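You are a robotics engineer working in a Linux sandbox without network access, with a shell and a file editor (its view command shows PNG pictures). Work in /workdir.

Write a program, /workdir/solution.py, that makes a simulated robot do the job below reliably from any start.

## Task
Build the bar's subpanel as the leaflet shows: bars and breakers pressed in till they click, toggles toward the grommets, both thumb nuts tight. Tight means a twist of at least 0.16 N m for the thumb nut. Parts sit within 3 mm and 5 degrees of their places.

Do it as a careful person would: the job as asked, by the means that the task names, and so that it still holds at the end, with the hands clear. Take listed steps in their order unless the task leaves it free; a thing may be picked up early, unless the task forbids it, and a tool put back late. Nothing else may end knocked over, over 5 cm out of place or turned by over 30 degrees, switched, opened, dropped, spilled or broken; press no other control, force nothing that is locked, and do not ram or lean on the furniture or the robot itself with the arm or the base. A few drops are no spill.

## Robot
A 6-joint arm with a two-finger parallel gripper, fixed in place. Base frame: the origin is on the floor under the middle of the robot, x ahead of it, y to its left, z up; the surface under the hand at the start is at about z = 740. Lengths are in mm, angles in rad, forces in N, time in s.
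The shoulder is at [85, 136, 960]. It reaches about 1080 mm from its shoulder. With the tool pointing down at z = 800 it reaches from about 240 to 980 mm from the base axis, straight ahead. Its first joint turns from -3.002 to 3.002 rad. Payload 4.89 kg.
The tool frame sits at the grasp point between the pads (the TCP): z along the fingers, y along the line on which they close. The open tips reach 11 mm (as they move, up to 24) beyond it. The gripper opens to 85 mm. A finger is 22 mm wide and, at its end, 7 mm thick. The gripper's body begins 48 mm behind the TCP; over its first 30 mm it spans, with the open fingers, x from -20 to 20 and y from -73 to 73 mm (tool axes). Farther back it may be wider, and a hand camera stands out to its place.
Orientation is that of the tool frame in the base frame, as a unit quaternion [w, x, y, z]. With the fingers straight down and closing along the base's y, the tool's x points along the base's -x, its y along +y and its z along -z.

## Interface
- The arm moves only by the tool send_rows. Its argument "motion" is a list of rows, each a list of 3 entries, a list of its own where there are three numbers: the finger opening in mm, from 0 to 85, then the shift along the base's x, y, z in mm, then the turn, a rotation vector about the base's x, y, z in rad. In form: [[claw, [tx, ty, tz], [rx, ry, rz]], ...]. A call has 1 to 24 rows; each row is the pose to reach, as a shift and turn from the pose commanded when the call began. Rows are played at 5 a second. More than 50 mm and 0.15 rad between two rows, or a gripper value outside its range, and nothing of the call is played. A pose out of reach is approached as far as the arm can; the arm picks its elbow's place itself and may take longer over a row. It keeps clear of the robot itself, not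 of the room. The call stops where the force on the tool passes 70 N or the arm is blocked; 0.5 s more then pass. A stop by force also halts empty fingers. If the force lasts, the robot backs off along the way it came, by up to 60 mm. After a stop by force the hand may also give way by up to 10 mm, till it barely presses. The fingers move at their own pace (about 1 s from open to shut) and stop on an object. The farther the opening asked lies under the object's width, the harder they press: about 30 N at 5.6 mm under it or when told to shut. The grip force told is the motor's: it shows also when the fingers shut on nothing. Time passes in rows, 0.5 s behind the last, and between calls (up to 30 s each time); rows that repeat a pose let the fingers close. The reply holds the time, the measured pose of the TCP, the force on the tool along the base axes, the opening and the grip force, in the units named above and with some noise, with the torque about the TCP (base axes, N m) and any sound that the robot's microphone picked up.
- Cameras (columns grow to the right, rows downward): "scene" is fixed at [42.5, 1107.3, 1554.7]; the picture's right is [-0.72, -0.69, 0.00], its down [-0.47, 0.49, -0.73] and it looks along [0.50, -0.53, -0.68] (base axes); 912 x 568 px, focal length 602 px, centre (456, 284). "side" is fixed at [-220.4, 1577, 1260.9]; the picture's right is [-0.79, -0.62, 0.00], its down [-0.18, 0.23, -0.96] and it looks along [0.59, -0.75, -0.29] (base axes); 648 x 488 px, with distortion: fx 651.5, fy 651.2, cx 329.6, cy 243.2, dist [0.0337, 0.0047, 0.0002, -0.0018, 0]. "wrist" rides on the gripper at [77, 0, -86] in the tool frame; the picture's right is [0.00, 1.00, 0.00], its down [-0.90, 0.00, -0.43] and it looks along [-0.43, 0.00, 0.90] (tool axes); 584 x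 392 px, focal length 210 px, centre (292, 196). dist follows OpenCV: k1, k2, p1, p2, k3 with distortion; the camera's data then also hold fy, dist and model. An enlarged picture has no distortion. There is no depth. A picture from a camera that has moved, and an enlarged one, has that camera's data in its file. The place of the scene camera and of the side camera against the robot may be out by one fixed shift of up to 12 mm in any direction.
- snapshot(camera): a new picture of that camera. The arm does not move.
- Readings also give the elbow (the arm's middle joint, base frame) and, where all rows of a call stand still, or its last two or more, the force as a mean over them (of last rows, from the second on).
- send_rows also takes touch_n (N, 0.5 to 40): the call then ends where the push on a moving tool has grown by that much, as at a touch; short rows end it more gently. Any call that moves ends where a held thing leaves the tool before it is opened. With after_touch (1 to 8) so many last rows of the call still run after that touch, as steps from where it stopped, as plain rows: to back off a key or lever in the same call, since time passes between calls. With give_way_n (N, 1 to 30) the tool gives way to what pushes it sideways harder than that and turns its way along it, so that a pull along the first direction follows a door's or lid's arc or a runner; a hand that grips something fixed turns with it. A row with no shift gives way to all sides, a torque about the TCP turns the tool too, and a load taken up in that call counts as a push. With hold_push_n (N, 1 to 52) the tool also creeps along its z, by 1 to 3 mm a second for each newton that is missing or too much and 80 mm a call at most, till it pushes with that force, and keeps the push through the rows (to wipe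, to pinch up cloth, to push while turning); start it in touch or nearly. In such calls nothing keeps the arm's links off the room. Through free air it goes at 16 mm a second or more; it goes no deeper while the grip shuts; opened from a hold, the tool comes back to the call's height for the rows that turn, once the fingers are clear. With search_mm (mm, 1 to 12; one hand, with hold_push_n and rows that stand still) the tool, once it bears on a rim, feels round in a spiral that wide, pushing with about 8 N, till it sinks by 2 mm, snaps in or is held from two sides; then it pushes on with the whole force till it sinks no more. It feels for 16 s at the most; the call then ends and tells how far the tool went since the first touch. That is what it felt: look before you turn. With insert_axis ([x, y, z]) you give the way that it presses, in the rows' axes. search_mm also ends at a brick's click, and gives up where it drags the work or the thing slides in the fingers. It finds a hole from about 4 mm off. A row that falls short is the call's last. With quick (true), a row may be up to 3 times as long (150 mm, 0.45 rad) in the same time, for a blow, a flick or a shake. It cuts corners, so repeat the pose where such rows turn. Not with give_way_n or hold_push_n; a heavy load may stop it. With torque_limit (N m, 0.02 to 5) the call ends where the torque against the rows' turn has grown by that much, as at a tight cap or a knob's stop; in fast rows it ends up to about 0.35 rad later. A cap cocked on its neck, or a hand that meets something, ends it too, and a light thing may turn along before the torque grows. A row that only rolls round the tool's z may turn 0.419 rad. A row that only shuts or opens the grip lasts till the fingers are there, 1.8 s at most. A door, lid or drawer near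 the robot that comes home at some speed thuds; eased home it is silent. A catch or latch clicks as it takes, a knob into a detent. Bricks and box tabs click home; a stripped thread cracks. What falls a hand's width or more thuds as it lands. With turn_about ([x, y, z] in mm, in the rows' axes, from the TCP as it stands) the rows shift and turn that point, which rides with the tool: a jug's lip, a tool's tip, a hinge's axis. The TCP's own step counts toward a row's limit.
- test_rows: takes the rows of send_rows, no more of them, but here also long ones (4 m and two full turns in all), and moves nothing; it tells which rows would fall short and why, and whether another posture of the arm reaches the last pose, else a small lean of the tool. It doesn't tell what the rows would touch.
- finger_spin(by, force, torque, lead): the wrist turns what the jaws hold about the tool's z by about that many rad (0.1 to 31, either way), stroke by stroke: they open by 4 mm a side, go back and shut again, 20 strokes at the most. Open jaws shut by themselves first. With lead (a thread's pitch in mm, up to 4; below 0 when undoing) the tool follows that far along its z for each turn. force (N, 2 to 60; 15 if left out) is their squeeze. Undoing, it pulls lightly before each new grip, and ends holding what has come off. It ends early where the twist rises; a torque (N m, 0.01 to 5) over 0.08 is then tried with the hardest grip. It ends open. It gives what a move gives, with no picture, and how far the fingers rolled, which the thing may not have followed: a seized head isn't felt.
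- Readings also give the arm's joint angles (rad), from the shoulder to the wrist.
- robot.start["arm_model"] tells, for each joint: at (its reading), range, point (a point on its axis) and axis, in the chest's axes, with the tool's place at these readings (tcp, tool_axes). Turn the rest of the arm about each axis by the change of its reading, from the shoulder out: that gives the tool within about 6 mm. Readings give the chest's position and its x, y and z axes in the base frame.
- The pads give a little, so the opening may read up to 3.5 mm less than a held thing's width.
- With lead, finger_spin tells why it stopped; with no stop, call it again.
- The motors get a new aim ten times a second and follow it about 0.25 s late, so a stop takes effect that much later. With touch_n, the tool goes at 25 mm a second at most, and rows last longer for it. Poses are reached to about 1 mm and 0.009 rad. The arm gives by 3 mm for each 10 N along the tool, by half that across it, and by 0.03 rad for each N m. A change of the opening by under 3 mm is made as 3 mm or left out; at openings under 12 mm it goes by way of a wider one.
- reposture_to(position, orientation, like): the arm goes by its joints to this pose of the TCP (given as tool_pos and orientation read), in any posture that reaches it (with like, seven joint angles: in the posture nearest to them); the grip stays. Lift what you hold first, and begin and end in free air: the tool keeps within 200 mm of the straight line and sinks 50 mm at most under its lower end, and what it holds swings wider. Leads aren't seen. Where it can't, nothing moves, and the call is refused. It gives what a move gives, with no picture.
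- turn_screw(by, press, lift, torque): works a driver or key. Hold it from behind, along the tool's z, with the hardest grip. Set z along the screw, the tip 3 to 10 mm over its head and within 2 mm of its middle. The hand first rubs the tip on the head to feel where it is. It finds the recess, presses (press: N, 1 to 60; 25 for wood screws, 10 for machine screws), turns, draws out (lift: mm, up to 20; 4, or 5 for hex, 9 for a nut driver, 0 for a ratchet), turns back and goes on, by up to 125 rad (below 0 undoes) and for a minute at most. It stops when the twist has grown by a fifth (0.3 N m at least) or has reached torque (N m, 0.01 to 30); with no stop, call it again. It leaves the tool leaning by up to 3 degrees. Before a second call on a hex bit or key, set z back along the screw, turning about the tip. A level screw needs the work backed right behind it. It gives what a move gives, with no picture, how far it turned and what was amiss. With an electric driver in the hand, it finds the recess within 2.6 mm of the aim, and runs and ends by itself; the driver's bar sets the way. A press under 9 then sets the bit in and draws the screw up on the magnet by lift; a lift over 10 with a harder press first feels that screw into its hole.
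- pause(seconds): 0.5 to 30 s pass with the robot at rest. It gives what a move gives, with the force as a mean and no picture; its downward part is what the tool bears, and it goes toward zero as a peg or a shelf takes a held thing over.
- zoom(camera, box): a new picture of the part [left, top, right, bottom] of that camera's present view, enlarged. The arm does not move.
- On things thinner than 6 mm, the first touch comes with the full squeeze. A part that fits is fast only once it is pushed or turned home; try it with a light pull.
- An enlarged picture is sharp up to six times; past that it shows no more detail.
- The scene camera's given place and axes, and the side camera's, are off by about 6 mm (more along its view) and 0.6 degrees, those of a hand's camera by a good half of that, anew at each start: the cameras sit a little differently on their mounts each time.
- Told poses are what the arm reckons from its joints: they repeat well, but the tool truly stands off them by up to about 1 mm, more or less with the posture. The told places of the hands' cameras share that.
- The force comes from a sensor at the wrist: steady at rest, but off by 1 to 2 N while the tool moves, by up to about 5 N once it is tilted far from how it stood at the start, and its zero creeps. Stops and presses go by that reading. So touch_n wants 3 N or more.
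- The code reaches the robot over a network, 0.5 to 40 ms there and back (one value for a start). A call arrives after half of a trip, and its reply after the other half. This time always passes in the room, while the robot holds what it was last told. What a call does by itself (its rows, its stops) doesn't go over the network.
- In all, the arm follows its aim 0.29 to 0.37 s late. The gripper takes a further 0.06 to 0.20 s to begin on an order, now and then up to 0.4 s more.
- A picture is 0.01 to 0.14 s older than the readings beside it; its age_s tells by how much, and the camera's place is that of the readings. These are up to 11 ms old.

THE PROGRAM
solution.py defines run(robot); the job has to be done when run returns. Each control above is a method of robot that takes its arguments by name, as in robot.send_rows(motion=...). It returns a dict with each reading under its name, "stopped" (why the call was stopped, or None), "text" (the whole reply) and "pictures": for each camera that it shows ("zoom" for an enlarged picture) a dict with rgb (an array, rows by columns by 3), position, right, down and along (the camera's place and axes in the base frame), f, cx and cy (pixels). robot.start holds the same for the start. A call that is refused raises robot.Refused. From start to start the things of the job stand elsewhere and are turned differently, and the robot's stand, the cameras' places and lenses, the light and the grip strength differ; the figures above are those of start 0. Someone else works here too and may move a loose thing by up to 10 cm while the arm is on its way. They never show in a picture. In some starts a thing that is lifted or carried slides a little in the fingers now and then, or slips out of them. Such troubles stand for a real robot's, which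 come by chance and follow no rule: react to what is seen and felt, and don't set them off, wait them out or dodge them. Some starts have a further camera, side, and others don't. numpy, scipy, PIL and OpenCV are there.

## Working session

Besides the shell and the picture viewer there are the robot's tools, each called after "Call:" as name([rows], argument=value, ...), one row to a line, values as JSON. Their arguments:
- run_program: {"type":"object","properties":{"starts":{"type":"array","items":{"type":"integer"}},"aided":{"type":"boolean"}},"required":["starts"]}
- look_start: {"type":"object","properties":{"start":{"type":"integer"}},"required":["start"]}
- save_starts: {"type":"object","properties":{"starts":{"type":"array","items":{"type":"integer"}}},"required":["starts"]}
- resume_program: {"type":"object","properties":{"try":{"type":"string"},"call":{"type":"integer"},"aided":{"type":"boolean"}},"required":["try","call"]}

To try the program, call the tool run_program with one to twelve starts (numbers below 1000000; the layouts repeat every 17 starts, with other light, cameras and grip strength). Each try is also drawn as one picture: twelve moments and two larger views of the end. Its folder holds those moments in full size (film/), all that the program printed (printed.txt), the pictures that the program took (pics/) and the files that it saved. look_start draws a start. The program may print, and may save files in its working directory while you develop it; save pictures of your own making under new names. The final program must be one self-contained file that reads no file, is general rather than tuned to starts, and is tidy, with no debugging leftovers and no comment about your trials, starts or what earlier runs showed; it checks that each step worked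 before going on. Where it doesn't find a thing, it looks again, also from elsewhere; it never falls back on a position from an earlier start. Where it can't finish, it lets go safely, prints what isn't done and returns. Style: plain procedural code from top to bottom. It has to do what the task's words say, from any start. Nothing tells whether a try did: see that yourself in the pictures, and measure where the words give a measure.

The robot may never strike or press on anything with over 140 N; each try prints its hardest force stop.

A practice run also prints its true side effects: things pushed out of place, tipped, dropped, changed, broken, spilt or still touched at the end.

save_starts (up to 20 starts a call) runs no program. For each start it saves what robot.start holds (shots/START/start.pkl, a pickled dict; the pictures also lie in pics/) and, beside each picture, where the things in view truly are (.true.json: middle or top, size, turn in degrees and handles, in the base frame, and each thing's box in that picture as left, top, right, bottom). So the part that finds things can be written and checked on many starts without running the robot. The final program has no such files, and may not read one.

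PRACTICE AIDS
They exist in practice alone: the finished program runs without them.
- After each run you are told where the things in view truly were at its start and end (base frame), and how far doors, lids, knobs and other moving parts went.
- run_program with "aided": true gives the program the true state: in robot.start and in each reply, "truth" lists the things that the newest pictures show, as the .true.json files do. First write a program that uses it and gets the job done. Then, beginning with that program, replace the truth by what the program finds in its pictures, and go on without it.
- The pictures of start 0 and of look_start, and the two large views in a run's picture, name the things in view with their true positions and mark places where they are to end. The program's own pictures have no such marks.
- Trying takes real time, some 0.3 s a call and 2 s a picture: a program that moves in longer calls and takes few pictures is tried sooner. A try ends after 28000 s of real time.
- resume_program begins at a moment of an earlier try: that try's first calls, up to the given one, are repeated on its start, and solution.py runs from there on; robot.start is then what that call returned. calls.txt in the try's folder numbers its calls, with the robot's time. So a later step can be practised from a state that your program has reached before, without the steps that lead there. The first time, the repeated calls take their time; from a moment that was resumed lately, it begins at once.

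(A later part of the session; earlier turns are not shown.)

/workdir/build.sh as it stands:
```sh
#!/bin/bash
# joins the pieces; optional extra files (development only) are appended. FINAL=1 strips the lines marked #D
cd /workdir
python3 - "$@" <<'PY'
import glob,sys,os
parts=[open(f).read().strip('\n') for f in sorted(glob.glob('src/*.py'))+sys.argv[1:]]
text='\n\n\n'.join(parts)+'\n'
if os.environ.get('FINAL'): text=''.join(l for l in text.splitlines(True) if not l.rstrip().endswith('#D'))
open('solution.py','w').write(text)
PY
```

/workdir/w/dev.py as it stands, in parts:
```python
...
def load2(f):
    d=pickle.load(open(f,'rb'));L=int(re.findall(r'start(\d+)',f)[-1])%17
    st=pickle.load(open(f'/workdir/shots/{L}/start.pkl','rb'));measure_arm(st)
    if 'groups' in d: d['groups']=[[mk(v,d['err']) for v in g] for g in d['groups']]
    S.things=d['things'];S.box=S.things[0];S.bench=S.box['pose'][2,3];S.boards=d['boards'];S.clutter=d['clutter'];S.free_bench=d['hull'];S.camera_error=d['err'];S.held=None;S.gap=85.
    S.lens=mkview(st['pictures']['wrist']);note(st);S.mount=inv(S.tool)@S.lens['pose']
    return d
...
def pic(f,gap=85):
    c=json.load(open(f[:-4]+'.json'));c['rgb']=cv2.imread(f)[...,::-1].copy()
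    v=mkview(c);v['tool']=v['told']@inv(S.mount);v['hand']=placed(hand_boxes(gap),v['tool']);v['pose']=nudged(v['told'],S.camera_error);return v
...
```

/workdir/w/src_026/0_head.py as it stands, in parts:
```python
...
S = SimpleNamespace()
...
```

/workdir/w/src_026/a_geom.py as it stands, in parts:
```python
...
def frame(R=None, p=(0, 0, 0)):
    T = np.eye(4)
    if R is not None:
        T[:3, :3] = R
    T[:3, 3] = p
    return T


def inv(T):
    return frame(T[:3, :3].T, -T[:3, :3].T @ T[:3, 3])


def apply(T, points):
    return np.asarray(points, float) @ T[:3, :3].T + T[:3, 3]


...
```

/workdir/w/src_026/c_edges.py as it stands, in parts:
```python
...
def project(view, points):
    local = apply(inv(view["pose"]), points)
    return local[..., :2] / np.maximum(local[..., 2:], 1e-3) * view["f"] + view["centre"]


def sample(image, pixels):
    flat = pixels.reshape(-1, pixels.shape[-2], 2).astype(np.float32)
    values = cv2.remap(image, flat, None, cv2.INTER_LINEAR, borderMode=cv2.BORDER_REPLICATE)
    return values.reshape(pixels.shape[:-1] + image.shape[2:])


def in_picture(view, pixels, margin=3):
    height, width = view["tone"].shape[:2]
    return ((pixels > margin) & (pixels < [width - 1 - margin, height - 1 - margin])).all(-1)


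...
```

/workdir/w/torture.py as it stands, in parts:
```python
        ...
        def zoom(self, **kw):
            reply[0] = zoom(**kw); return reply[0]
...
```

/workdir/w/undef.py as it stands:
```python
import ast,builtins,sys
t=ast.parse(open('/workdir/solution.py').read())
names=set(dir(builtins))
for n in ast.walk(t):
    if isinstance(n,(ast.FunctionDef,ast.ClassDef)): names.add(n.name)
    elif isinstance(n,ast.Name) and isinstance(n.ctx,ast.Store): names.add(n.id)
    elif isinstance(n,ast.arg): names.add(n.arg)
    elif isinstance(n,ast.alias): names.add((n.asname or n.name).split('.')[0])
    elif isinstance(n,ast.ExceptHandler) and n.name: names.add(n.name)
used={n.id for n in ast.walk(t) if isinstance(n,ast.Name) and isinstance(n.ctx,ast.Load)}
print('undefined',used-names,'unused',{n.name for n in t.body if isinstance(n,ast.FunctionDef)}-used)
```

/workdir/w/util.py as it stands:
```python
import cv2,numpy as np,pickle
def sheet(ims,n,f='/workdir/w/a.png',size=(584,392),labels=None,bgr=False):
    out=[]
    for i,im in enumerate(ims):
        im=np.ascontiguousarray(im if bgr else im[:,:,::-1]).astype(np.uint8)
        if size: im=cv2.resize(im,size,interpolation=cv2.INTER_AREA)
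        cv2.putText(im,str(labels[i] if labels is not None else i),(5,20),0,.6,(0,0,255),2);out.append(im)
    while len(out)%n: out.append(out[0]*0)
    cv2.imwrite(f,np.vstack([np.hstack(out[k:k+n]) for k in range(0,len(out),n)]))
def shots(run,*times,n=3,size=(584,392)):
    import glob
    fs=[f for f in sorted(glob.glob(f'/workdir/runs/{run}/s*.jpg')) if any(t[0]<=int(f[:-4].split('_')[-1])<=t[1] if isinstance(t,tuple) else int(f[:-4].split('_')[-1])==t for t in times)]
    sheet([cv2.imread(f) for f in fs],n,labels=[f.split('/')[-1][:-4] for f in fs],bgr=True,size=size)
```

Call:
run_program(starts=[133,134,135,136,137,138,139,140])

```text
start 133: the program ran to its end; ended at 1823 s after 790 calls; force stops 0; side effects: none; picture: runs/026_start133/film.png
truly, at the start (base frame, mm): cable grommet middle [593.0, 270.0, 755.0], turned -164.0 degrees; cable grommet middle [747.0, 161.0, 755.0], turned 148.0 degrees; subpanel cover middle [755.0, 638.0, 762.0], turned -17.0 degrees; main breaker middle [655.0, 152.0, 765.0], turned -57.0 degrees; red breaker middle [1003.0, 51.0, 752.0], turned -158.0 degrees; blue breaker middle [840.0, 188.0, 774.0], turned -68.0 degrees; yellow breaker middle [882.0, 14.0, 752.0], turned 169.0 degrees; blue breaker middle [744.0, 41.0, 752.0], turned 91.0 degrees; red breaker middle [895.0, 98.0, 752.0], turned -23.0 degrees; neutral bar middle [607.0, 473.0, 746.0], turned -49.0 degrees; ground bar middle [703.0, 473.0, 746.0], turned -151.0 degrees; thumb nut middle [614.0, 369.0, 751.0], turned 178.0 degrees; thumb nut middle [672.0, 287.0, 751.0], turned -58.0 degrees; black plug middle [670.0, -83.0, 746.0], turned -90.0 degrees
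truly, at the end (base frame, mm): cable grommet middle [736.0, 325.0, 781.0], turned -90.0 degrees; cable grommet middle [737.0, 426.0, 781.0], turned 90.0 degrees; subpanel cover middle [815.0, 374.0, 806.0], turned -90.0 degrees; main breaker middle [815.0, 438.0, 786.0], turned -90.0 degrees; red breaker middle [815.0, 299.0, 786.0], turned -90.0 degrees; blue breaker middle [815.0, 375.0, 786.0], turned -90.0 degrees; yellow breaker middle [815.0, 350.0, 786.0], turned -90.0 degrees; blue breaker middle [815.0, 324.0, 786.0], turned -90.0 degrees; red breaker middle [815.0, 400.0, 786.0], turned -90.0 degrees; neutral bar middle [875.0, 425.0, 783.0], turned -90.0 degrees; ground bar middle [875.0, 325.0, 783.0], turned 90.0 degrees; thumb nut middle [815.0, 273.0, 815.0], turned -84.0 degrees; thumb nut middle [815.0, 477.0, 815.0], turned -5.0 degrees; subpanel leaflet middle [1042.0, 434.0, 873.0], turned -88.0 degrees; green plug middle [902.0, -73.0, 746.0], turned -90.0 degrees; cover rest middle [755.0, 638.0, 746.0], turned -107.0 degrees
Trying again: the fingers missed the bar
Trying again: the bar slipped out of the fingers
Trying again: the blue breaker slipped out of the fingers
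The subpanel is built.

start 134: the program ran to its end; ended at 1559 s after 717 calls; force stops 0; side effects: none; picture: runs/026_start134/film.png
truly, at the start (base frame, mm): cable grommet middle [807.0, -99.0, 755.0], turned -26.0 degrees; cable grommet middle [904.0, -103.0, 755.0], turned 178.0 degrees; subpanel cover middle [1069.0, 262.0, 762.0], turned -71.0 degrees; main breaker middle [679.0, -147.0, 765.0], turned -30.0 degrees; red breaker middle [622.0, -191.0, 774.0], turned 44.0 degrees; blue breaker middle [791.0, 115.0, 752.0], turned 174.0 degrees; yellow breaker middle [778.0, -260.0, 752.0], turned -42.0 degrees; blue breaker middle [726.0, -23.0, 752.0], turned 29.0 degrees; red breaker middle [586.0, -6.0, 752.0], turned 59.0 degrees; neutral bar middle [716.0, 166.0, 746.0], turned -25.0 degrees; ground bar middle [701.0, 71.0, 746.0], turned -131.0 degrees; thumb nut middle [572.0, -101.0, 751.0], turned -68.0 degrees; thumb nut middle [857.0, 240.0, 751.0], turned 33.0 degrees; black plug middle [486.0, -179.0, 746.0], turned -135.0 degrees; yellow plug middle [454.0, -260.0, 746.0], turned -135.0 degrees; green plug middle [657.0, -336.0, 746.0], turned -135.0 degrees
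truly, at the end (base frame, mm): cable grommet middle [892.0, 134.0, 781.0], turned -135.0 degrees; cable grommet middle [821.0, 63.0, 781.0], turned 45.0 degrees; subpanel cover middle [912.0, 42.0, 806.0], turned -135.0 degrees; main breaker middle [957.0, 88.0, 786.0], turned -135.0 degrees; red breaker middle [930.0, 61.0, 786.0], turned -135.0 degrees; blue breaker middle [912.0, 43.0, 786.0], turned -135.0 degrees; yellow breaker middle [894.0, 25.0, 786.0], turned -135.0 degrees; blue breaker middle [876.0, 7.0, 786.0], turned -135.0 degrees; red breaker middle [858.0, -11.0, 786.0], turned -135.0 degrees; neutral bar middle [990.0, 36.0, 783.0], turned 45.0 degrees; ground bar middle [919.0, -35.0, 783.0], turned 45.0 degrees; thumb nut middle [984.0, 115.0, 815.0], turned 12.0 degrees; thumb nut middle [840.0, -29.0, 815.0], turned -46.0 degrees; subpanel leaflet middle [1077.0, -122.0, 873.0], turned -135.0 degrees; green plug middle [657.0, -336.0, 746.0], turned -135.0 degrees; cover rest middle [1085.0, 240.0, 746.0], turned -140.0 degrees
The subpanel is built.

start 135: the program ran to its end; ended at 1659 s after 767 calls; force stops 0; side effects: none; picture: runs/026_start135/film.png
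truly, at the start (base frame, mm): cable grommet middle [524.0, -383.0, 755.0], turned 58.0 degrees; cable grommet middle [657.0, -413.0, 755.0], turned -27.0 degrees; subpanel cover middle [879.0, -614.0, 762.0], turned -84.0 degrees; main breaker middle [484.0, -460.0, 765.0], turned -55.0 degrees; red breaker middle [265.0, -487.0, 752.0], turned 14.0 degrees; blue breaker middle [342.0, -758.0, 752.0], turned 77.0 degrees; yellow breaker middle [376.0, -525.0, 752.0], turned -27.0 degrees; blue breaker middle [245.0, -706.0, 752.0], turned -151.0 degrees; red breaker middle [386.0, -649.0, 752.0], turned -142.0 degrees; neutral bar middle [611.0, -484.0, 746.0], turned -8.0 degrees; ground bar middle [694.0, -508.0, 746.0], turned 36.0 degrees; thumb nut middle [917.0, -447.0, 751.0], turned 122.0 degrees; thumb nut middle [260.0, -595.0, 750.0], turned -73.0 degrees; black plug middle [167.0, -470.0, 746.0], turned -180.0 degrees
truly, at the end (base frame, mm): cable grommet middle [675.0, -536.0, 781.0], turned 0.0 degrees; cable grommet middle [575.0, -537.0, 781.0], turned 0.0 degrees; subpanel cover middle [625.0, -615.0, 806.0], turned -180.0 degrees; main breaker middle [688.0, -615.0, 786.0], turned -180.0 degrees; red breaker middle [549.0, -615.0, 786.0], turned 180.0 degrees; blue breaker middle [574.0, -615.0, 786.0], turned 180.0 degrees; yellow breaker middle [600.0, -615.0, 786.0], turned 180.0 degrees; blue breaker middle [625.0, -615.0, 786.0], turned -180.0 degrees; red breaker middle [650.0, -615.0, 786.0], turned -180.0 degrees; neutral bar middle [675.0, -675.0, 783.0], turned 180.0 degrees; ground bar middle [575.0, -675.0, 783.0], turned 180.0 degrees; thumb nut middle [523.0, -615.0, 815.0], turned -179.0 degrees; thumb nut middle [727.0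, -615.0, 815.0], turned 11.0 degrees; subpanel leaflet middle [625.0, -849.0, 873.0], turned -180.0 degrees; green plug middle [177.0, -702.0, 746.0], turned 180.0 degrees; cover rest middle [879.0, -614.0, 746.0], turned -174.0 degrees
The subpanel is built.

start 136: the program ran to its end; ended at 1841 s after 824 calls; force stops 0; side effects: none; picture: runs/026_start136/film.png
truly, at the start (base frame, mm): cable grommet middle [437.0, 711.0, 755.0], turned 111.0 degrees; cable grommet middle [481.0, 475.0, 755.0], turned -57.0 degrees; subpanel cover middle [514.0, 906.0, 762.0], turned -3.0 degrees; main breaker middle [634.0, 387.0, 765.0], turned 79.0 degrees; red breaker middle [428.0, 559.0, 752.0], turned 60.0 degrees; blue breaker middle [425.0, 314.0, 752.0], turned -123.0 degrees; yellow breaker middle [526.0, 361.0, 752.0], turned 114.0 degrees; blue breaker middle [414.0, 426.0, 752.0], turned 95.0 degrees; red breaker middle [660.0, 442.0, 752.0], turned -99.0 degrees; neutral bar middle [533.0, 493.0, 746.0], turned 106.0 degrees; ground bar middle [529.0, 781.0, 746.0], turned 153.0 degrees; thumb nut middle [487.0, 716.0, 751.0], turned 40.0 degrees; thumb nut middle [748.0, 407.0, 751.0], turned -96.0 degrees; yellow plug middle [505.0, 87.0, 746.0], turned -90.0 degrees; red plug middle [675.0, 67.0, 746.0], turned -90.0 degrees; black plug middle [470.0, 167.0, 746.0], turned -90.0 degrees
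truly, at the end (base frame, mm): cable grommet middle [537.0, 675.0, 781.0], turned 89.0 degrees; cable grommet middle [537.0, 575.0, 781.0], turned -91.0 degrees; subpanel cover middle [615.0, 625.0, 806.0], turned 90.0 degrees; main breaker middle [615.0, 689.0, 786.0], turned -90.0 degrees; red breaker middle [615.0, 549.0, 786.0], turned -90.0 degrees; blue breaker middle [615.0, 574.0, 786.0], turned -90.0 degrees; yellow breaker middle [615.0, 600.0, 786.0], turned -90.0 degrees; blue breaker middle [615.0, 625.0, 786.0], turned -90.0 degrees; red breaker middle [615.0, 650.0, 786.0], turned -90.0 degrees; neutral bar middle [675.0, 675.0, 783.0], turned -90.0 degrees; ground bar middle [675.0, 575.0, 783.0], turned -90.0 degrees; thumb nut middle [615.0, 727.0, 815.0], turned 39.0 degrees; thumb nut middle [615.0, 523.0, 815.0], turned 158.0 degrees; subpanel leaflet middle [827.0, 658.0, 873.0], turned -89.0 degrees; green plug middle [702.0, 177.0, 746.0], turned -90.0 degrees; black plug middle [470.0, 167.0, 746.0], turned -90.0 degrees
Trying again: the fingers missed the bar
Trying again: the thumb nut slipped out of the fingers
The subpanel is built.

start 137: the program ran to its end; ended at 1541 s after 718 calls; force stops 0; side effects: none; picture: runs/026_start137/film.png
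truly, at the start (base frame, mm): cable grommet middle [784.0, -332.0, 755.0], turned -77.0 degrees; cable grommet middle [731.0, -337.0, 755.0], turned 72.0 degrees; subpanel cover middle [881.0, -455.0, 762.0], turned -175.0 degrees; main breaker middle [472.0, -408.0, 765.0], turned -75.0 degrees; red breaker middle [348.0, -475.0, 752.0], turned 100.0 degrees; blue breaker middle [442.0, -533.0, 774.0], turned -163.0 degrees; yellow breaker middle [283.0, -640.0, 752.0], turned -5.0 degrees; blue breaker middle [363.0, -649.0, 752.0], turned -144.0 degrees; red breaker middle [623.0, -409.0, 752.0], turned 118.0 degrees; neutral bar middle [457.0, -659.0, 746.0], turned 133.0 degrees; ground bar middle [720.0, -408.0, 746.0], turned 109.0 degrees; thumb nut middle [384.0, -555.0, 751.0], turned 76.0 degrees; thumb nut middle [223.0, -470.0, 751.0], turned -166.0 degrees; black plug middle [167.0, -420.0, 746.0], turned -180.0 degrees; yellow plug middle [87.0, -455.0, 746.0], turned -180.0 degrees
truly, at the end (base frame, mm): cable grommet middle [674.0, -487.0, 781.0], turned -180.0 degrees; cable grommet middle [575.0, -486.0, 781.0], turned 0.0 degrees; subpanel cover middle [625.0, -566.0, 806.0], turned -180.0 degrees; main breaker middle [689.0, -565.0, 786.0], turned 180.0 degrees; red breaker middle [650.0, -565.0, 786.0], turned 180.0 degrees; blue breaker middle [625.0, -565.0, 786.0], turned 180.0 degrees; yellow breaker middle [600.0, -565.0, 786.0], turned 180.0 degrees; blue breaker middle [574.0, -565.0, 786.0], turned -180.0 degrees; red breaker middle [549.0, -565.0, 786.0], turned -180.0 degrees; ground bar middle [575.0, -625.0, 783.0], turned 0.0 degrees; thumb nut middle [523.0, -565.0, 815.0], turned 10.0 degrees; thumb nut middle [727.0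, -565.0, 815.0], turned -82.0 degrees; subpanel leaflet middle [625.0, -799.0, 873.0], turned 180.0 degrees; green plug middle [177.0, -652.0, 746.0], turned 180.0 degrees; black plug middle [167.0, -420.0, 746.0], turned -180.0 degrees; cover rest middle [887.0, -438.0, 746.0], turned -178.0 degrees
The subpanel is built.

start 138: the program ran to its end; ended at 1650 s after 728 calls; force stops 0; side effects: none; picture: runs/026_start138/film.png
truly, at the start (base frame, mm): cable grommet middle [515.0, -484.0, 755.0], turned -25.0 degrees; cable grommet middle [714.0, -519.0, 755.0], turned -30.0 degrees; subpanel cover middle [852.0, -568.0, 762.0], turned -89.0 degrees; main breaker middle [379.0, -409.0, 765.0], turned 154.0 degrees; red breaker middle [324.0, -570.0, 752.0], turned 29.0 degrees; blue breaker middle [256.0, -429.0, 752.0], turned -81.0 degrees; yellow breaker middle [463.0, -639.0, 752.0], turned 43.0 degrees; blue breaker middle [289.0, -758.0, 752.0], turned 77.0 degrees; red breaker middle [431.0, -528.0, 752.0], turned -130.0 degrees; neutral bar middle [658.0, -477.0, 746.0], turned 5.0 degrees; ground bar middle [496.0, -714.0, 746.0], turned 162.0 degrees; thumb nut middle [728.0, -421.0, 751.0], turned -177.0 degrees; thumb nut middle [563.0, -422.0, 751.0], turned 87.0 degrees
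truly, at the end (base frame, mm): cable grommet middle [675.0, -537.0, 781.0], turned 180.0 degrees; cable grommet middle [574.0, -536.0, 781.0], turned 180.0 degrees; subpanel cover middle [625.0, -615.0, 806.0], turned 0.0 degrees; main breaker middle [688.0, -615.0, 786.0], turned 180.0 degrees; red breaker middle [650.0, -615.0, 786.0], turned 180.0 degrees; blue breaker middle [574.0, -615.0, 786.0], turned 180.0 degrees; yellow breaker middle [599.0, -615.0, 786.0], turned 180.0 degrees; blue breaker middle [625.0, -615.0, 786.0], turned 180.0 degrees; red breaker middle [549.0, -615.0, 786.0], turned 180.0 degrees; neutral bar middle [675.0, -675.0, 783.0], turned 180.0 degrees; ground bar middle [575.0, -675.0, 783.0], turned 0.0 degrees; thumb nut middle [727.0, -615.0, 815.0], turned 36.0 degrees; thumb nut middle [523.0, -615.0, 815.0], turned 117.0 degrees; subpanel leaflet middle [622.0, -849.0, 873.0], turned 179.0 degrees; green plug middle [177.0, -702.0, 746.0], turned 180.0 degrees; cover rest middle [892.0, -522.0, 746.0], turned 171.0 degrees
The subpanel is built.

start 139: the program ran to its end; ended at 1662 s after 759 calls; force stops 0; side effects: none; picture: runs/026_start139/film.png
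truly, at the start (base frame, mm): cable grommet middle [594.0, -623.0, 755.0], turned 27.0 degrees; cable grommet middle [424.0, -512.0, 755.0], turned -25.0 degrees; subpanel cover middle [927.0, -404.0, 762.0], turned 84.0 degrees; main breaker middle [267.0, -335.0, 765.0], turned -169.0 degrees; red breaker middle [345.0, -414.0, 752.0], turned 47.0 degrees; blue breaker middle [468.0, -585.0, 752.0], turned -164.0 degrees; yellow breaker middle [316.0, -582.0, 752.0], turned 39.0 degrees; blue breaker middle [470.0, -367.0, 752.0], turned -159.0 degrees; red breaker middle [273.0, -475.0, 752.0], turned -144.0 degrees; neutral bar middle [766.0, -375.0, 746.0], turned 157.0 degrees; ground bar middle [693.0, -383.0, 746.0], turned -161.0 degrees; thumb nut middle [377.0, -302.0, 751.0], turned -90.0 degrees; thumb nut middle [478.0, -501.0, 752.0], turned -35.0 degrees
truly, at the end (base frame, mm): cable grommet middle [576.0, -437.0, 781.0], turned 180.0 degrees; cable grommet middle [675.0, -437.0, 781.0], turned 0.0 degrees; subpanel cover middle [626.0, -515.0, 806.0], turned 180.0 degrees; main breaker middle [689.0, -515.0, 786.0], turned 180.0 degrees; red breaker middle [650.0, -515.0, 786.0], turned -180.0 degrees; blue breaker middle [574.0, -515.0, 786.0], turned 180.0 degrees; yellow breaker middle [600.0, -515.0, 786.0], turned -180.0 degrees; blue breaker middle [625.0, -515.0, 786.0], turned 180.0 degrees; red breaker middle [549.0, -515.0, 786.0], turned 180.0 degrees; neutral bar middle [675.0, -575.0, 783.0], turned 0.0 degrees; ground bar middle [575.0, -575.0, 783.0], turned 0.0 degrees; thumb nut middle [727.0, -515.0, 815.0], turned -141.0 degrees; thumb nut middle [523.0, -515.0, 815.0], turned -147.0 degrees; subpanel leaflet middle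 [625.0, -749.0, 873.0], turned 180.0 degrees; green plug middle [177.0, -602.0, 746.0], turned 180.0 degrees; black plug middle [167.0, -370.0, 746.0], turned -180.0 degrees
Trying again: the fingers missed the blue breaker
The subpanel is built.

start 140: the program ran to its end; ended at 1664 s after 760 calls; force stops 0; side effects: none; picture: runs/026_start140/film.png
truly, at the start (base frame, mm): cable grommet middle [533.0, -402.0, 755.0], turned 76.0 degrees; cable grommet middle [468.0, -372.0, 755.0], turned 26.0 degrees; subpanel cover middle [845.0, -140.0, 762.0], turned -15.0 degrees; main breaker middle [706.0, -554.0, 765.0], turned 38.0 degrees; red breaker middle [588.0, -555.0, 752.0], turned 75.0 degrees; blue breaker middle [410.0, -454.0, 752.0], turned -70.0 degrees; yellow breaker middle [588.0, -348.0, 752.0], turned -124.0 degrees; blue breaker middle [461.0, -574.0, 752.0], turned 55.0 degrees; red breaker middle [639.0, -658.0, 752.0], turned 127.0 degrees; neutral bar middle [603.0, -472.0, 746.0], turned 148.0 degrees; ground bar middle [670.0, -221.0, 746.0], turned 41.0 degrees; thumb nut middle [774.0, -519.0, 750.0], turned -96.0 degrees; thumb nut middle [689.0, -300.0, 751.0], turned -176.0 degrees
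truly, at the end (base frame, mm): cable grommet middle [750.0, -291.0, 781.0], turned 44.0 degrees; cable grommet middle [680.0, -362.0, 781.0], turned -136.0 degrees; subpanel cover middle [772.0, -382.0, 806.0], turned -135.0 degrees; main breaker middle [816.0, -337.0, 786.0], turned -135.0 degrees; red breaker middle [717.0, -436.0, 786.0], turned -135.0 degrees; blue breaker middle [771.0, -382.0, 786.0], turned -135.0 degrees; yellow breaker middle [753.0, -400.0, 786.0], turned -135.0 degrees; blue breaker middle [735.0, -418.0, 786.0], turned -135.0 degrees; red breaker middle [789.0, -364.0, 786.0], turned -135.0 degrees; neutral bar middle [849.0, -389.0, 783.0], turned 45.0 degrees; ground bar middle [778.0, -460.0, 783.0], turned -135.0 degrees; thumb nut middle [699.0, -454.0, 815.0], turned -93.0 degrees; thumb nut middle [843.0, -310.0, 815.0], turned -67.0 degrees; subpanel leaflet middle [936.0, -547.0, 873.0], turned -135.0 degrees; green plug middle [515.0, -760.0, 746.0], turned -135.0 degrees; cover rest middle [885.0, -125.0, 746.0], turned -128.0 degrees
Trying again: the thumb nut is not where it was
The subpanel is built.
```

```bash
cd /workdir; for d in runs/026_*; do echo "$d snap $(grep -c 'HEARD.*snap' $d/log.txt) pop $(grep -c 'HEARD.*pop' $d/log.txt) torque $(grep -c 'rose to the torque' $d/log.txt) nudge $(grep -c nudge $d/log.txt) other: $(grep HEARD $d/log.txt | grep -v snap | tr '\n' ';') $(grep -E 'LEANT|DECLINED|VALUEERR|NOT ARR' $d/log.txt | cut -c1-100| tr '\n' ';') $(grep END $d/log.txt)"; done; grep -E "SECURE bar|inspect bar" runs/026_start137/log.txt; grep -h TROUBLE runs/026_*/log.txt | cut -c1-170
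```

```text
runs/026_start133 snap 8 pop 0 torque 4 nudge 6 other:   1823s END 13 MB 464 cpu 136.64
runs/026_start134 snap 8 pop 0 torque 4 nudge 4 other:   1559s END 13 MB 438 cpu 74.11
runs/026_start135 snap 8 pop 0 torque 4 nudge 5 other:   1659s END 13 MB 444 cpu 78.54
runs/026_start136 snap 8 pop 0 torque 4 nudge 0 other:  1503s NOT ARRIVED a move was stopped: stopped in row 3: the held thing left the tool; the commanded ; 1841s END 13 MB 462 cpu 97.04
runs/026_start137 snap 8 pop 0 torque 4 nudge 0 other:   1541s END 13 MB 451 cpu 79.48
runs/026_start138 snap 8 pop 0 torque 4 nudge 0 other:   1650s END 13 MB 443 cpu 73.65
runs/026_start139 snap 8 pop 0 torque 4 nudge 6 other:   1662s END 13 MB 464 cpu 80.26
runs/026_start140 snap 8 pop 0 torque 4 nudge 0 other:   1664s END 13 MB 444 cpu 80.35
231s inspect bar 0.86 (-49.99 59.83 36.57) 0.27
248s inspect bar 0.86 (-49.79 59.67 35.18) 0.57
248s SECURE bar 0.48 2.08 0.58 True
364s inspect bar 0.93 (50.23 60.01 35.79) 0.78
381s inspect bar 0.92 (50.41 59.85 34.81) 1.04
381s SECURE bar 0.48 1.71 1.16 True
139s TROUBLE the fingers missed the bar (597.4 465.8 765) (-89.81 -217.2 25.79) gap 64.8 None
352s TROUBLE the bar slipped out of the fingers (653.6 456.9 841.8) (-81.02 -160.98 102.59) gap 0 stopped in row 22: the held thing left the tool;
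916s TROUBLE the blue breaker slipped out of the fingers (846 208.4 895.8) (167.07 31.94 156.58) gap 0 stopped in row 5: the held thing left the tool; 
345s TROUBLE the fingers missed the bar (526.9 782.4 766.7) (-156.89 -89.57 27.3) gap 28.1 None
1500s TROUBLE the thumb nut slipped out of the fingers (748.5 414.2 786.5) (209.13 135.61 47.06) gap 0 None
514s TROUBLE the fingers missed the blue breaker (474.3 -367.9 764.5) (151.11 -147.85 23.49) gap 83.2 None
1413s TROUBLE the thumb nut is not where it was (481.9 -441.6 837.2) (246.72 -160.17 97.55) gap 35.5 None
```

View /workdir/runs/026_start137/film.png

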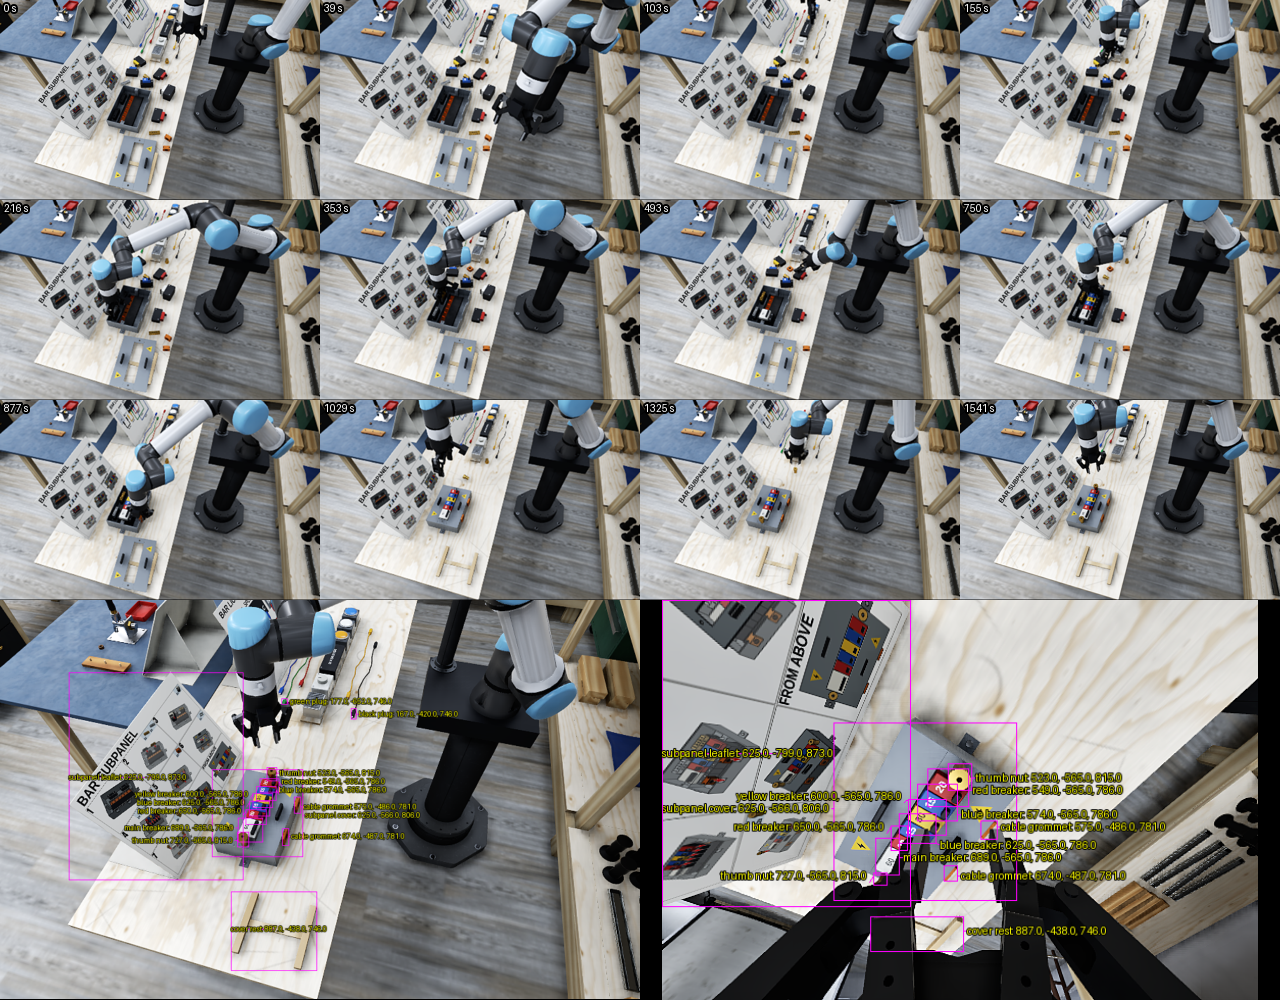

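```bash
cd /workdir; ls runs/026_start137/pics | wc -l; ls runs/026_start137/pics | sed -n '1,12p'; ls runs/026_start137/film; grep -E "cover" runs/026_start13[67]/log.txt | cut -c1-140; cat w/dev.py | head -60
```

```text
296
000_scene.json
000_scene.png
000_side.json
000_side.png
000_wrist.json
000_wrist.png
003_zoom.json
003_zoom.png
004_zoom.json
004_zoom.png
007_zoom.json
007_zoom.png
00_0s.png
01_39s.png
02_103s.png
03_155s.png
04_216s.png
05_353s.png
06_493s.png
07_750s.png
08_877s.png
09_1029s.png
10_1325s.png
11_1541s.png
runs/026_start136/log.txt:102s found cover (0.63)
runs/026_start136/log.txt:359s recheck cover 0.7
runs/026_start136/log.txt:1176s take cover 6.8 0.68 (-0.8 0.1 0.5 0.1 -0.2 -0.1) lean 30.02 
runs/026_start136/log.txt:1204s inspect cover 0.9 (0.23 0.1 55.11) 0.31
runs/026_start136/log.txt:1204s SECURE cover 0.26 0.11 0.34 False
runs/026_start137/log.txt:81s found cover (0.62)
runs/026_start137/log.txt:996s take cover 6.8 0.67 (-0.5 0.3 -0.2 0.1 0.1 -0.4) lean 0.23 
runs/026_start137/log.txt:1022s inspect cover 0.82 (-0.37 0.59 54.98) 0.39
runs/026_start137/log.txt:1022s SECURE cover 0.69 -0.02 0.42 False
import sys,glob,json,time,pickle,re,os
sys.path.insert(0,'/workdir/w')
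from util import *
for f in sorted(glob.glob('/workdir/src/*.py')): exec(compile(open(f).read(),f,'exec'))
np.set_printoptions(precision=2,suppress=True,linewidth=160)
S.snaps=S.pops=0;S.latched=[];S.camera_shift=np.zeros(3)
def mkview(c):
    tone=cv2.GaussianBlur(np.sqrt(c['rgb'].astype(np.float32)/255+.02),(0,0),.8)
    R=np.stack([c['right'],c['down'],c['along']],1);u,s,vt=np.linalg.svd(R)
    T=frame(u@vt,c['position'])
    return dict(pose=T,told=T,f=c['f'],centre=np.array([c['cx'],c['cy']])-.5,tone=tone,rgb=c['rgb'],hand=NO_BOXES)
def draw(v,name,T,col=(0,255,0),im=None,step=None):
    im=v['rgb'].copy() if im is None else im
    sc=v['f']/np.linalg.norm(v['pose'][:3,3]-T[:3,3])
    P=seen_edges(KINDS[name]['solids'],apply(inv(T),v['pose'][:3,3]),T[2,:3],step or 4/sc)[0]
    for u in project(v,apply(T,P)):
        if abs(u).max()<5000: cv2.circle(im,tuple(np.round(u*16).astype(int).tolist()),6,col,-1,cv2.LINE_AA,4)
    return im
def truth(i):
    T={}
    for f in glob.glob(f'/workdir/shots/{i%17}/pics/*.true.json'):
        for t in json.load(open(f))['things']: T[(t['name'],tuple(t['centre']))]=t
    return list(T.values())
def mk(v,err): return dict(v,pose=nudged(v['told'],err),tone=cv2.GaussianBlur(np.sqrt(v['rgb'].astype(np.float32)/255+.02),(0,0),.8))
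def load(L,pat='00[89]'):
    f=sorted(glob.glob(f'/workdir/runs/{pat}_start{L+17}/survey.pkl'))[-1]
    d=pickle.load(open(f,'rb'))
    for k in('cal','tiles','wide'): d[k]=[mk(v,d['err']) for v in d[k]]
    st=pickle.load(open(f'/workdir/shots/{L}/start.pkl','rb'));measure_arm(st)
    S.bench=d['T'][2,3];S.camera_error=d['err'];S.things=[];S.held=None;S.gap=85.;S.clutter=NO_BOXES
    return d
def load2(f):
    d=pickle.load(open(f,'rb'));L=int(re.findall(r'start(\d+)',f)[-1])%17
    st=pickle.load(open(f'/workdir/shots/{L}/start.pkl','rb'));measure_arm(st)
    if 'groups' in d: d['groups']=[[mk(v,d['err']) for v in g] for g in d['groups']]
    S.things=d['things'];S.box=S.things[0];S.bench=S.box['pose'][2,3];S.boards=d['boards'];S.clutter=d['clutter'];S.free_bench=d['hull'];S.camera_error=d['err'];S.held=None;S.gap=85.
    S.lens=mkview(st['pictures']['wrist']);note(st);S.mount=inv(S.tool)@S.lens['pose']
    return d
CORN=np.array([[a,b,c] for a in(-1,1) for b in(-1,1) for c in(-1,1)])
def topmap(extra=(),x=(-480,800),y=(-280,340),sc=.75):
    B=inv(S.box['pose']);im=np.full((int((y[1]-y[0])*sc),int((x[1]-x[0])*sc),3),255,np.uint8)
    def px(p): q=apply(B,p);return np.stack([(q[...,0]-x[0])*sc,(y[1]-q[...,1])*sc],-1).astype(np.int32)
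    def put(boxes,line=None):
        for b in boxes[np.argsort(2*boxes[:,2]-lowest(boxes))]:
            c=b[:3]+(CORN*b[3:6])@b[6:].reshape(3,3).T;h=c[:,2].max()-S.bench
            col=cv2.applyColorMap(np.uint8([[np.sqrt(np.clip(h/290,0,1))*255]]),cv2.COLORMAP_TURBO)[0,0,::-1].tolist()
            H=cv2.convexHull(px(c))
            if line: cv2.polylines(im,[H],True,line)
            else: cv2.fillConvexPoly(im,H,col)
    put(S.boards,(255,0,0));put(thing_boxes(S.things),(90,90,90));put(S.clutter)
    for e in extra: put(e,(255,0,255))
    cv2.polylines(im,[px(np.column_stack([S.free_bench[:,0],np.full(len(S.free_bench),740)]))],True,(0,160,0))
    cv2.circle(im,tuple(px(S.base).tolist()),8,(0,0,0),-1)
    return im
def pic(f,gap=85):
    c=json.load(open(f[:-4]+'.json'));c['rgb']=cv2.imread(f)[...,::-1].copy()
    v=mkview(c);v['tool']=v['told']@inv(S.mount);v['hand']=placed(hand_boxes(gap),v['tool']);v['pose']=nudged(v['told'],S.camera_error);return v
def fresh(L):
    st=pickle.load(open(f'/workdir/shots/{L%17}/start.pkl','rb'));measure_arm(st);note(st)
    S.camera_error=np.zeros(6);S.lens=mkview(st['pictures']['wrist']);S.mount=inv(S.tool)@S.lens['pose'];S.bench=740.;S.things=[];S.held=None;S.gap=85.;S.clutter=NO_BOXES;S.boards=NO_BOXES
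```

```bash
cd /workdir/w; cat > t40.py <<'EOF'
from dev import *
ims=[];lab=[]
for run in sys.argv[1:]:
    d=load2(f'/workdir/runs/{run}/state.pkl')
    b=S.boards[0::2];b=b[np.argmin(np.linalg.norm(b[:,:3]-S.box['pose'][:3,3],axis=1))]
    T=frame(b[6:].reshape(3,3),b[:3])
    x,y=np.meshgrid(np.arange(-230,230,.6),np.arange(155,-155,-.6))
    P=apply(T,np.stack([x,y,0*x+19],-1))
    best=np.zeros(x.shape);out=np.zeros(x.shape+(3,),np.uint8)
    for f in sorted(glob.glob(f'/workdir/runs/{run}/pics/*zoom.png'))[:50]:
        v=pic(f);u=project(v,P);e=v['pose'][:3,3]-P
        dist=np.linalg.norm(e,axis=-1);m=in_picture(v,u)*v['f']/dist*np.clip(e@T[:3,2]/dist,0,1)*(apply(inv(v['pose']),P)[...,2]>50)*(u[...,1]<330)
        s=sample(v['rgb'],u);k=m>best;out[k]=s[k];best[k]=m[k]
    ims.append(out);lab.append(run)
sheet(ims,2,labels=lab,size=None)
EOF
OMP_NUM_THREADS=1 python3 t40.py 026_start133 026_start134 026_start137 026_start140
```

```text
peak MB 190 cpu 10
```

View /workdir/w/a.png

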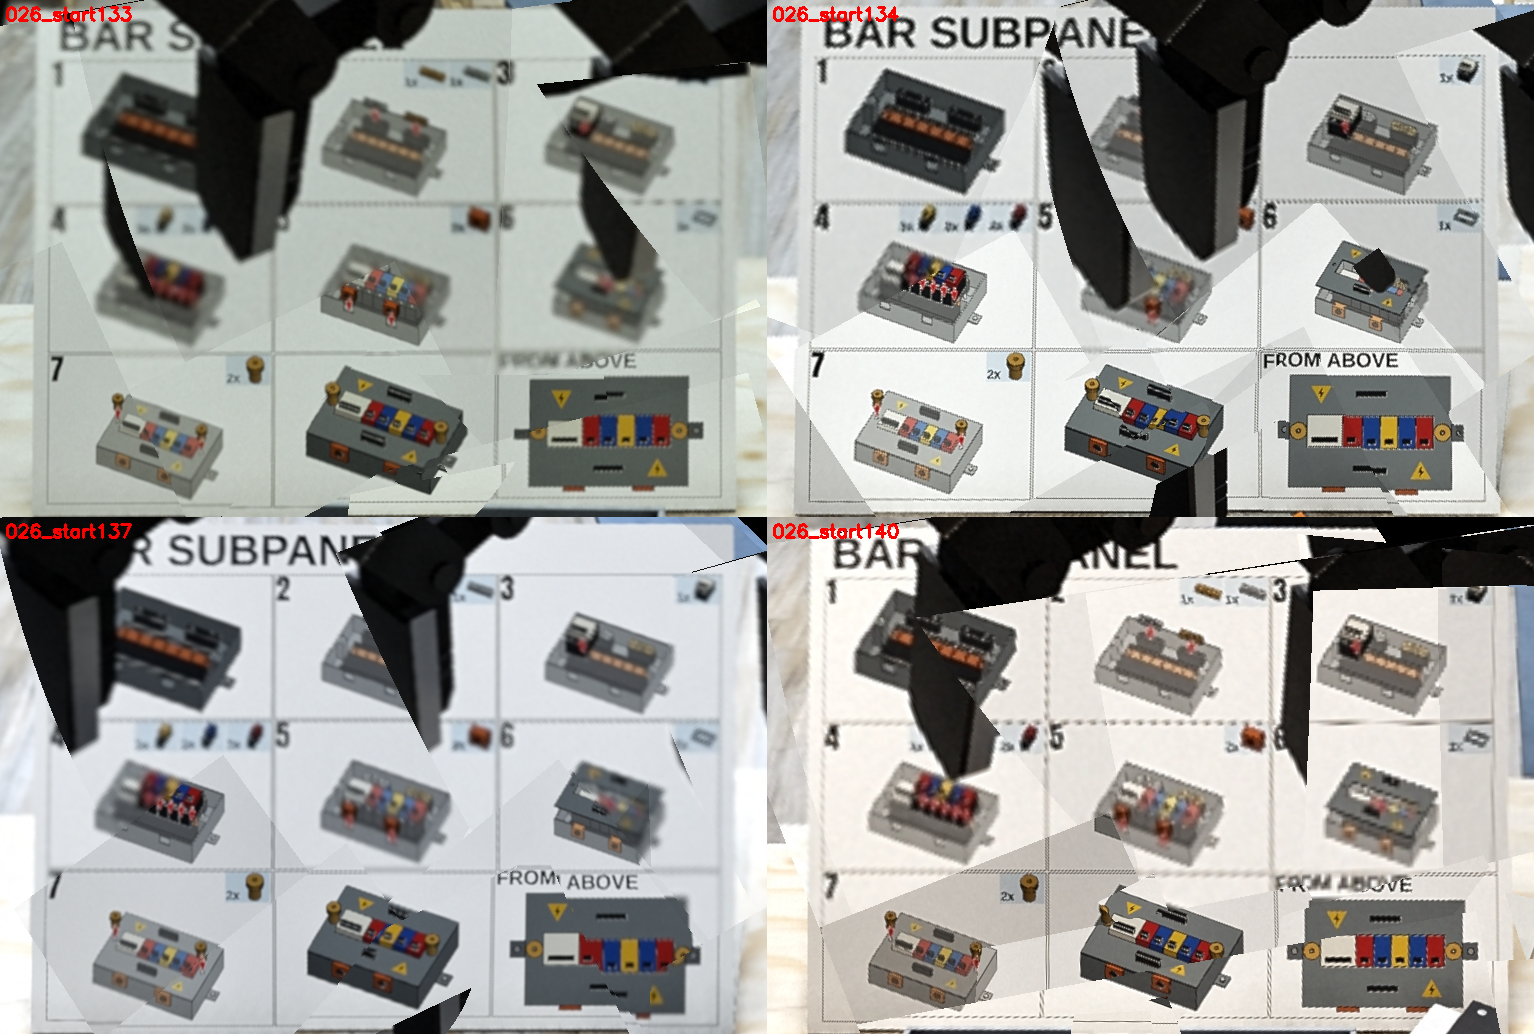

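```bash
cd /workdir; FINAL=1 ./build.sh; python3 w/undef.py; grep -nE "say\(|shot\(|trace\(|#D|open\(|time\.|pickle|print\(" solution.py; awk 'length>120' solution.py | wc -l; python3 -c "import ast;ast.parse(open('solution.py').read())"; md5sum solution.py; cp solution.py w/final_027.py; grep -n "#" solution.py | grep -v -- "-----"; tail -62 solution.py
```

```text
undefined set() unused set()
2346:            print("Trying again:", trouble)
2373:        print("Stopped:", trouble)
2374:        print("Not done:", ", ".join(name for name, _ in STEPS[done:]))
2377:        print("The subpanel is built.")
0
f036e634959cdceb6caa5261404aec1e  solution.py
203:KINDS["cover"]["usual"].insert(0, shifted(KINDS["cover"]["usual"][0], 12 * UP))  # on its wooden rest
205:# The leaflet's steps: each part with its place in the enclosure. The silver bar goes left, the brass one right.
731:    S.limits[4] = [0.45, 2.42]  # folded further, the hand comes too near the forearm
897:ARM_RADII = np.repeat([50, 58, 68, 72, 78], [5, 4, 5, 11, 8])  # from the hand to the shoulder, with room to spare
1084:    # Each view is first matched by itself, since together they disagree by the camera's error.
1233:        # What was not seen of its width is most likely at the end that is far from the work.
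1278:    # Till the bench has been surveyed, the hand keeps out of the whole layer in which things may stand.
1380:SAFE_HEIGHT = 74  # no loose part stands higher
        if not any(thing is other for other in loose):
            for move in moves_away(thing, S.box["pose"][:3, 3]):
                return move
            raise Trouble("the " + thing["kind"] + " cannot be got out of the enclosure")
    return plan(strays or loose, place)


def do_step(name, place):
    """Gets one part to its place. After any trouble the hand is emptied and the things near by are looked at anew."""
    troubles, troubled, before, S.snaps, S.pops = 0, False, None, 0, 0
    for _ in range(30):
        S.variety = 0.5 * (troubles > 1)
        try:
            if troubled:
                free_hand()
                look_again(S.spot, place, before)
                troubled = False
            before = before or overview()
            loose = [t for t in S.things if t["kind"] == name and not t["placed"]][:1 if name == "bar" else None]
            for thing in loose:
                if sits_in(thing, place) and thing.get("refusals", 0) < 2:
                    return secure(thing, place)
            move = next_move(loose, place)
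            if check_from_above(move):
                take(move)
                if "down" in move:
                    set_down(move)
                else:
                    put_in(move)
        except (Trouble, ValueError, S.robot.Refused) as trouble:
            print("Trying again:", trouble)
            troubles, troubled = troubles + 1 + 3 * troubled * bool(lost_things()), True
            if troubles > 10:
                raise
    raise Trouble("the " + name + " did not get to its place")


def withdraw():
    """Lets go of anything that is still held and takes the hand up, clear of the work."""
    for _ in range(4):
        try:
            free_hand()
            slide(raised(S.tool, max(0, S.bench + 220 - S.tool[2, 3])))
            return
        except (Trouble, S.robot.Refused):
            continue


def run(robot):
    begin(robot)
    done = 0
    try:
        survey()
        for name, place in STEPS:
            do_step(name, place)
            done += 1
    except (Trouble, ValueError, robot.Refused) as trouble:
        print("Stopped:", trouble)
        print("Not done:", ", ".join(name for name, _ in STEPS[done:]))
    withdraw()
    if done == len(STEPS):
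        print("The subpanel is built.")
```

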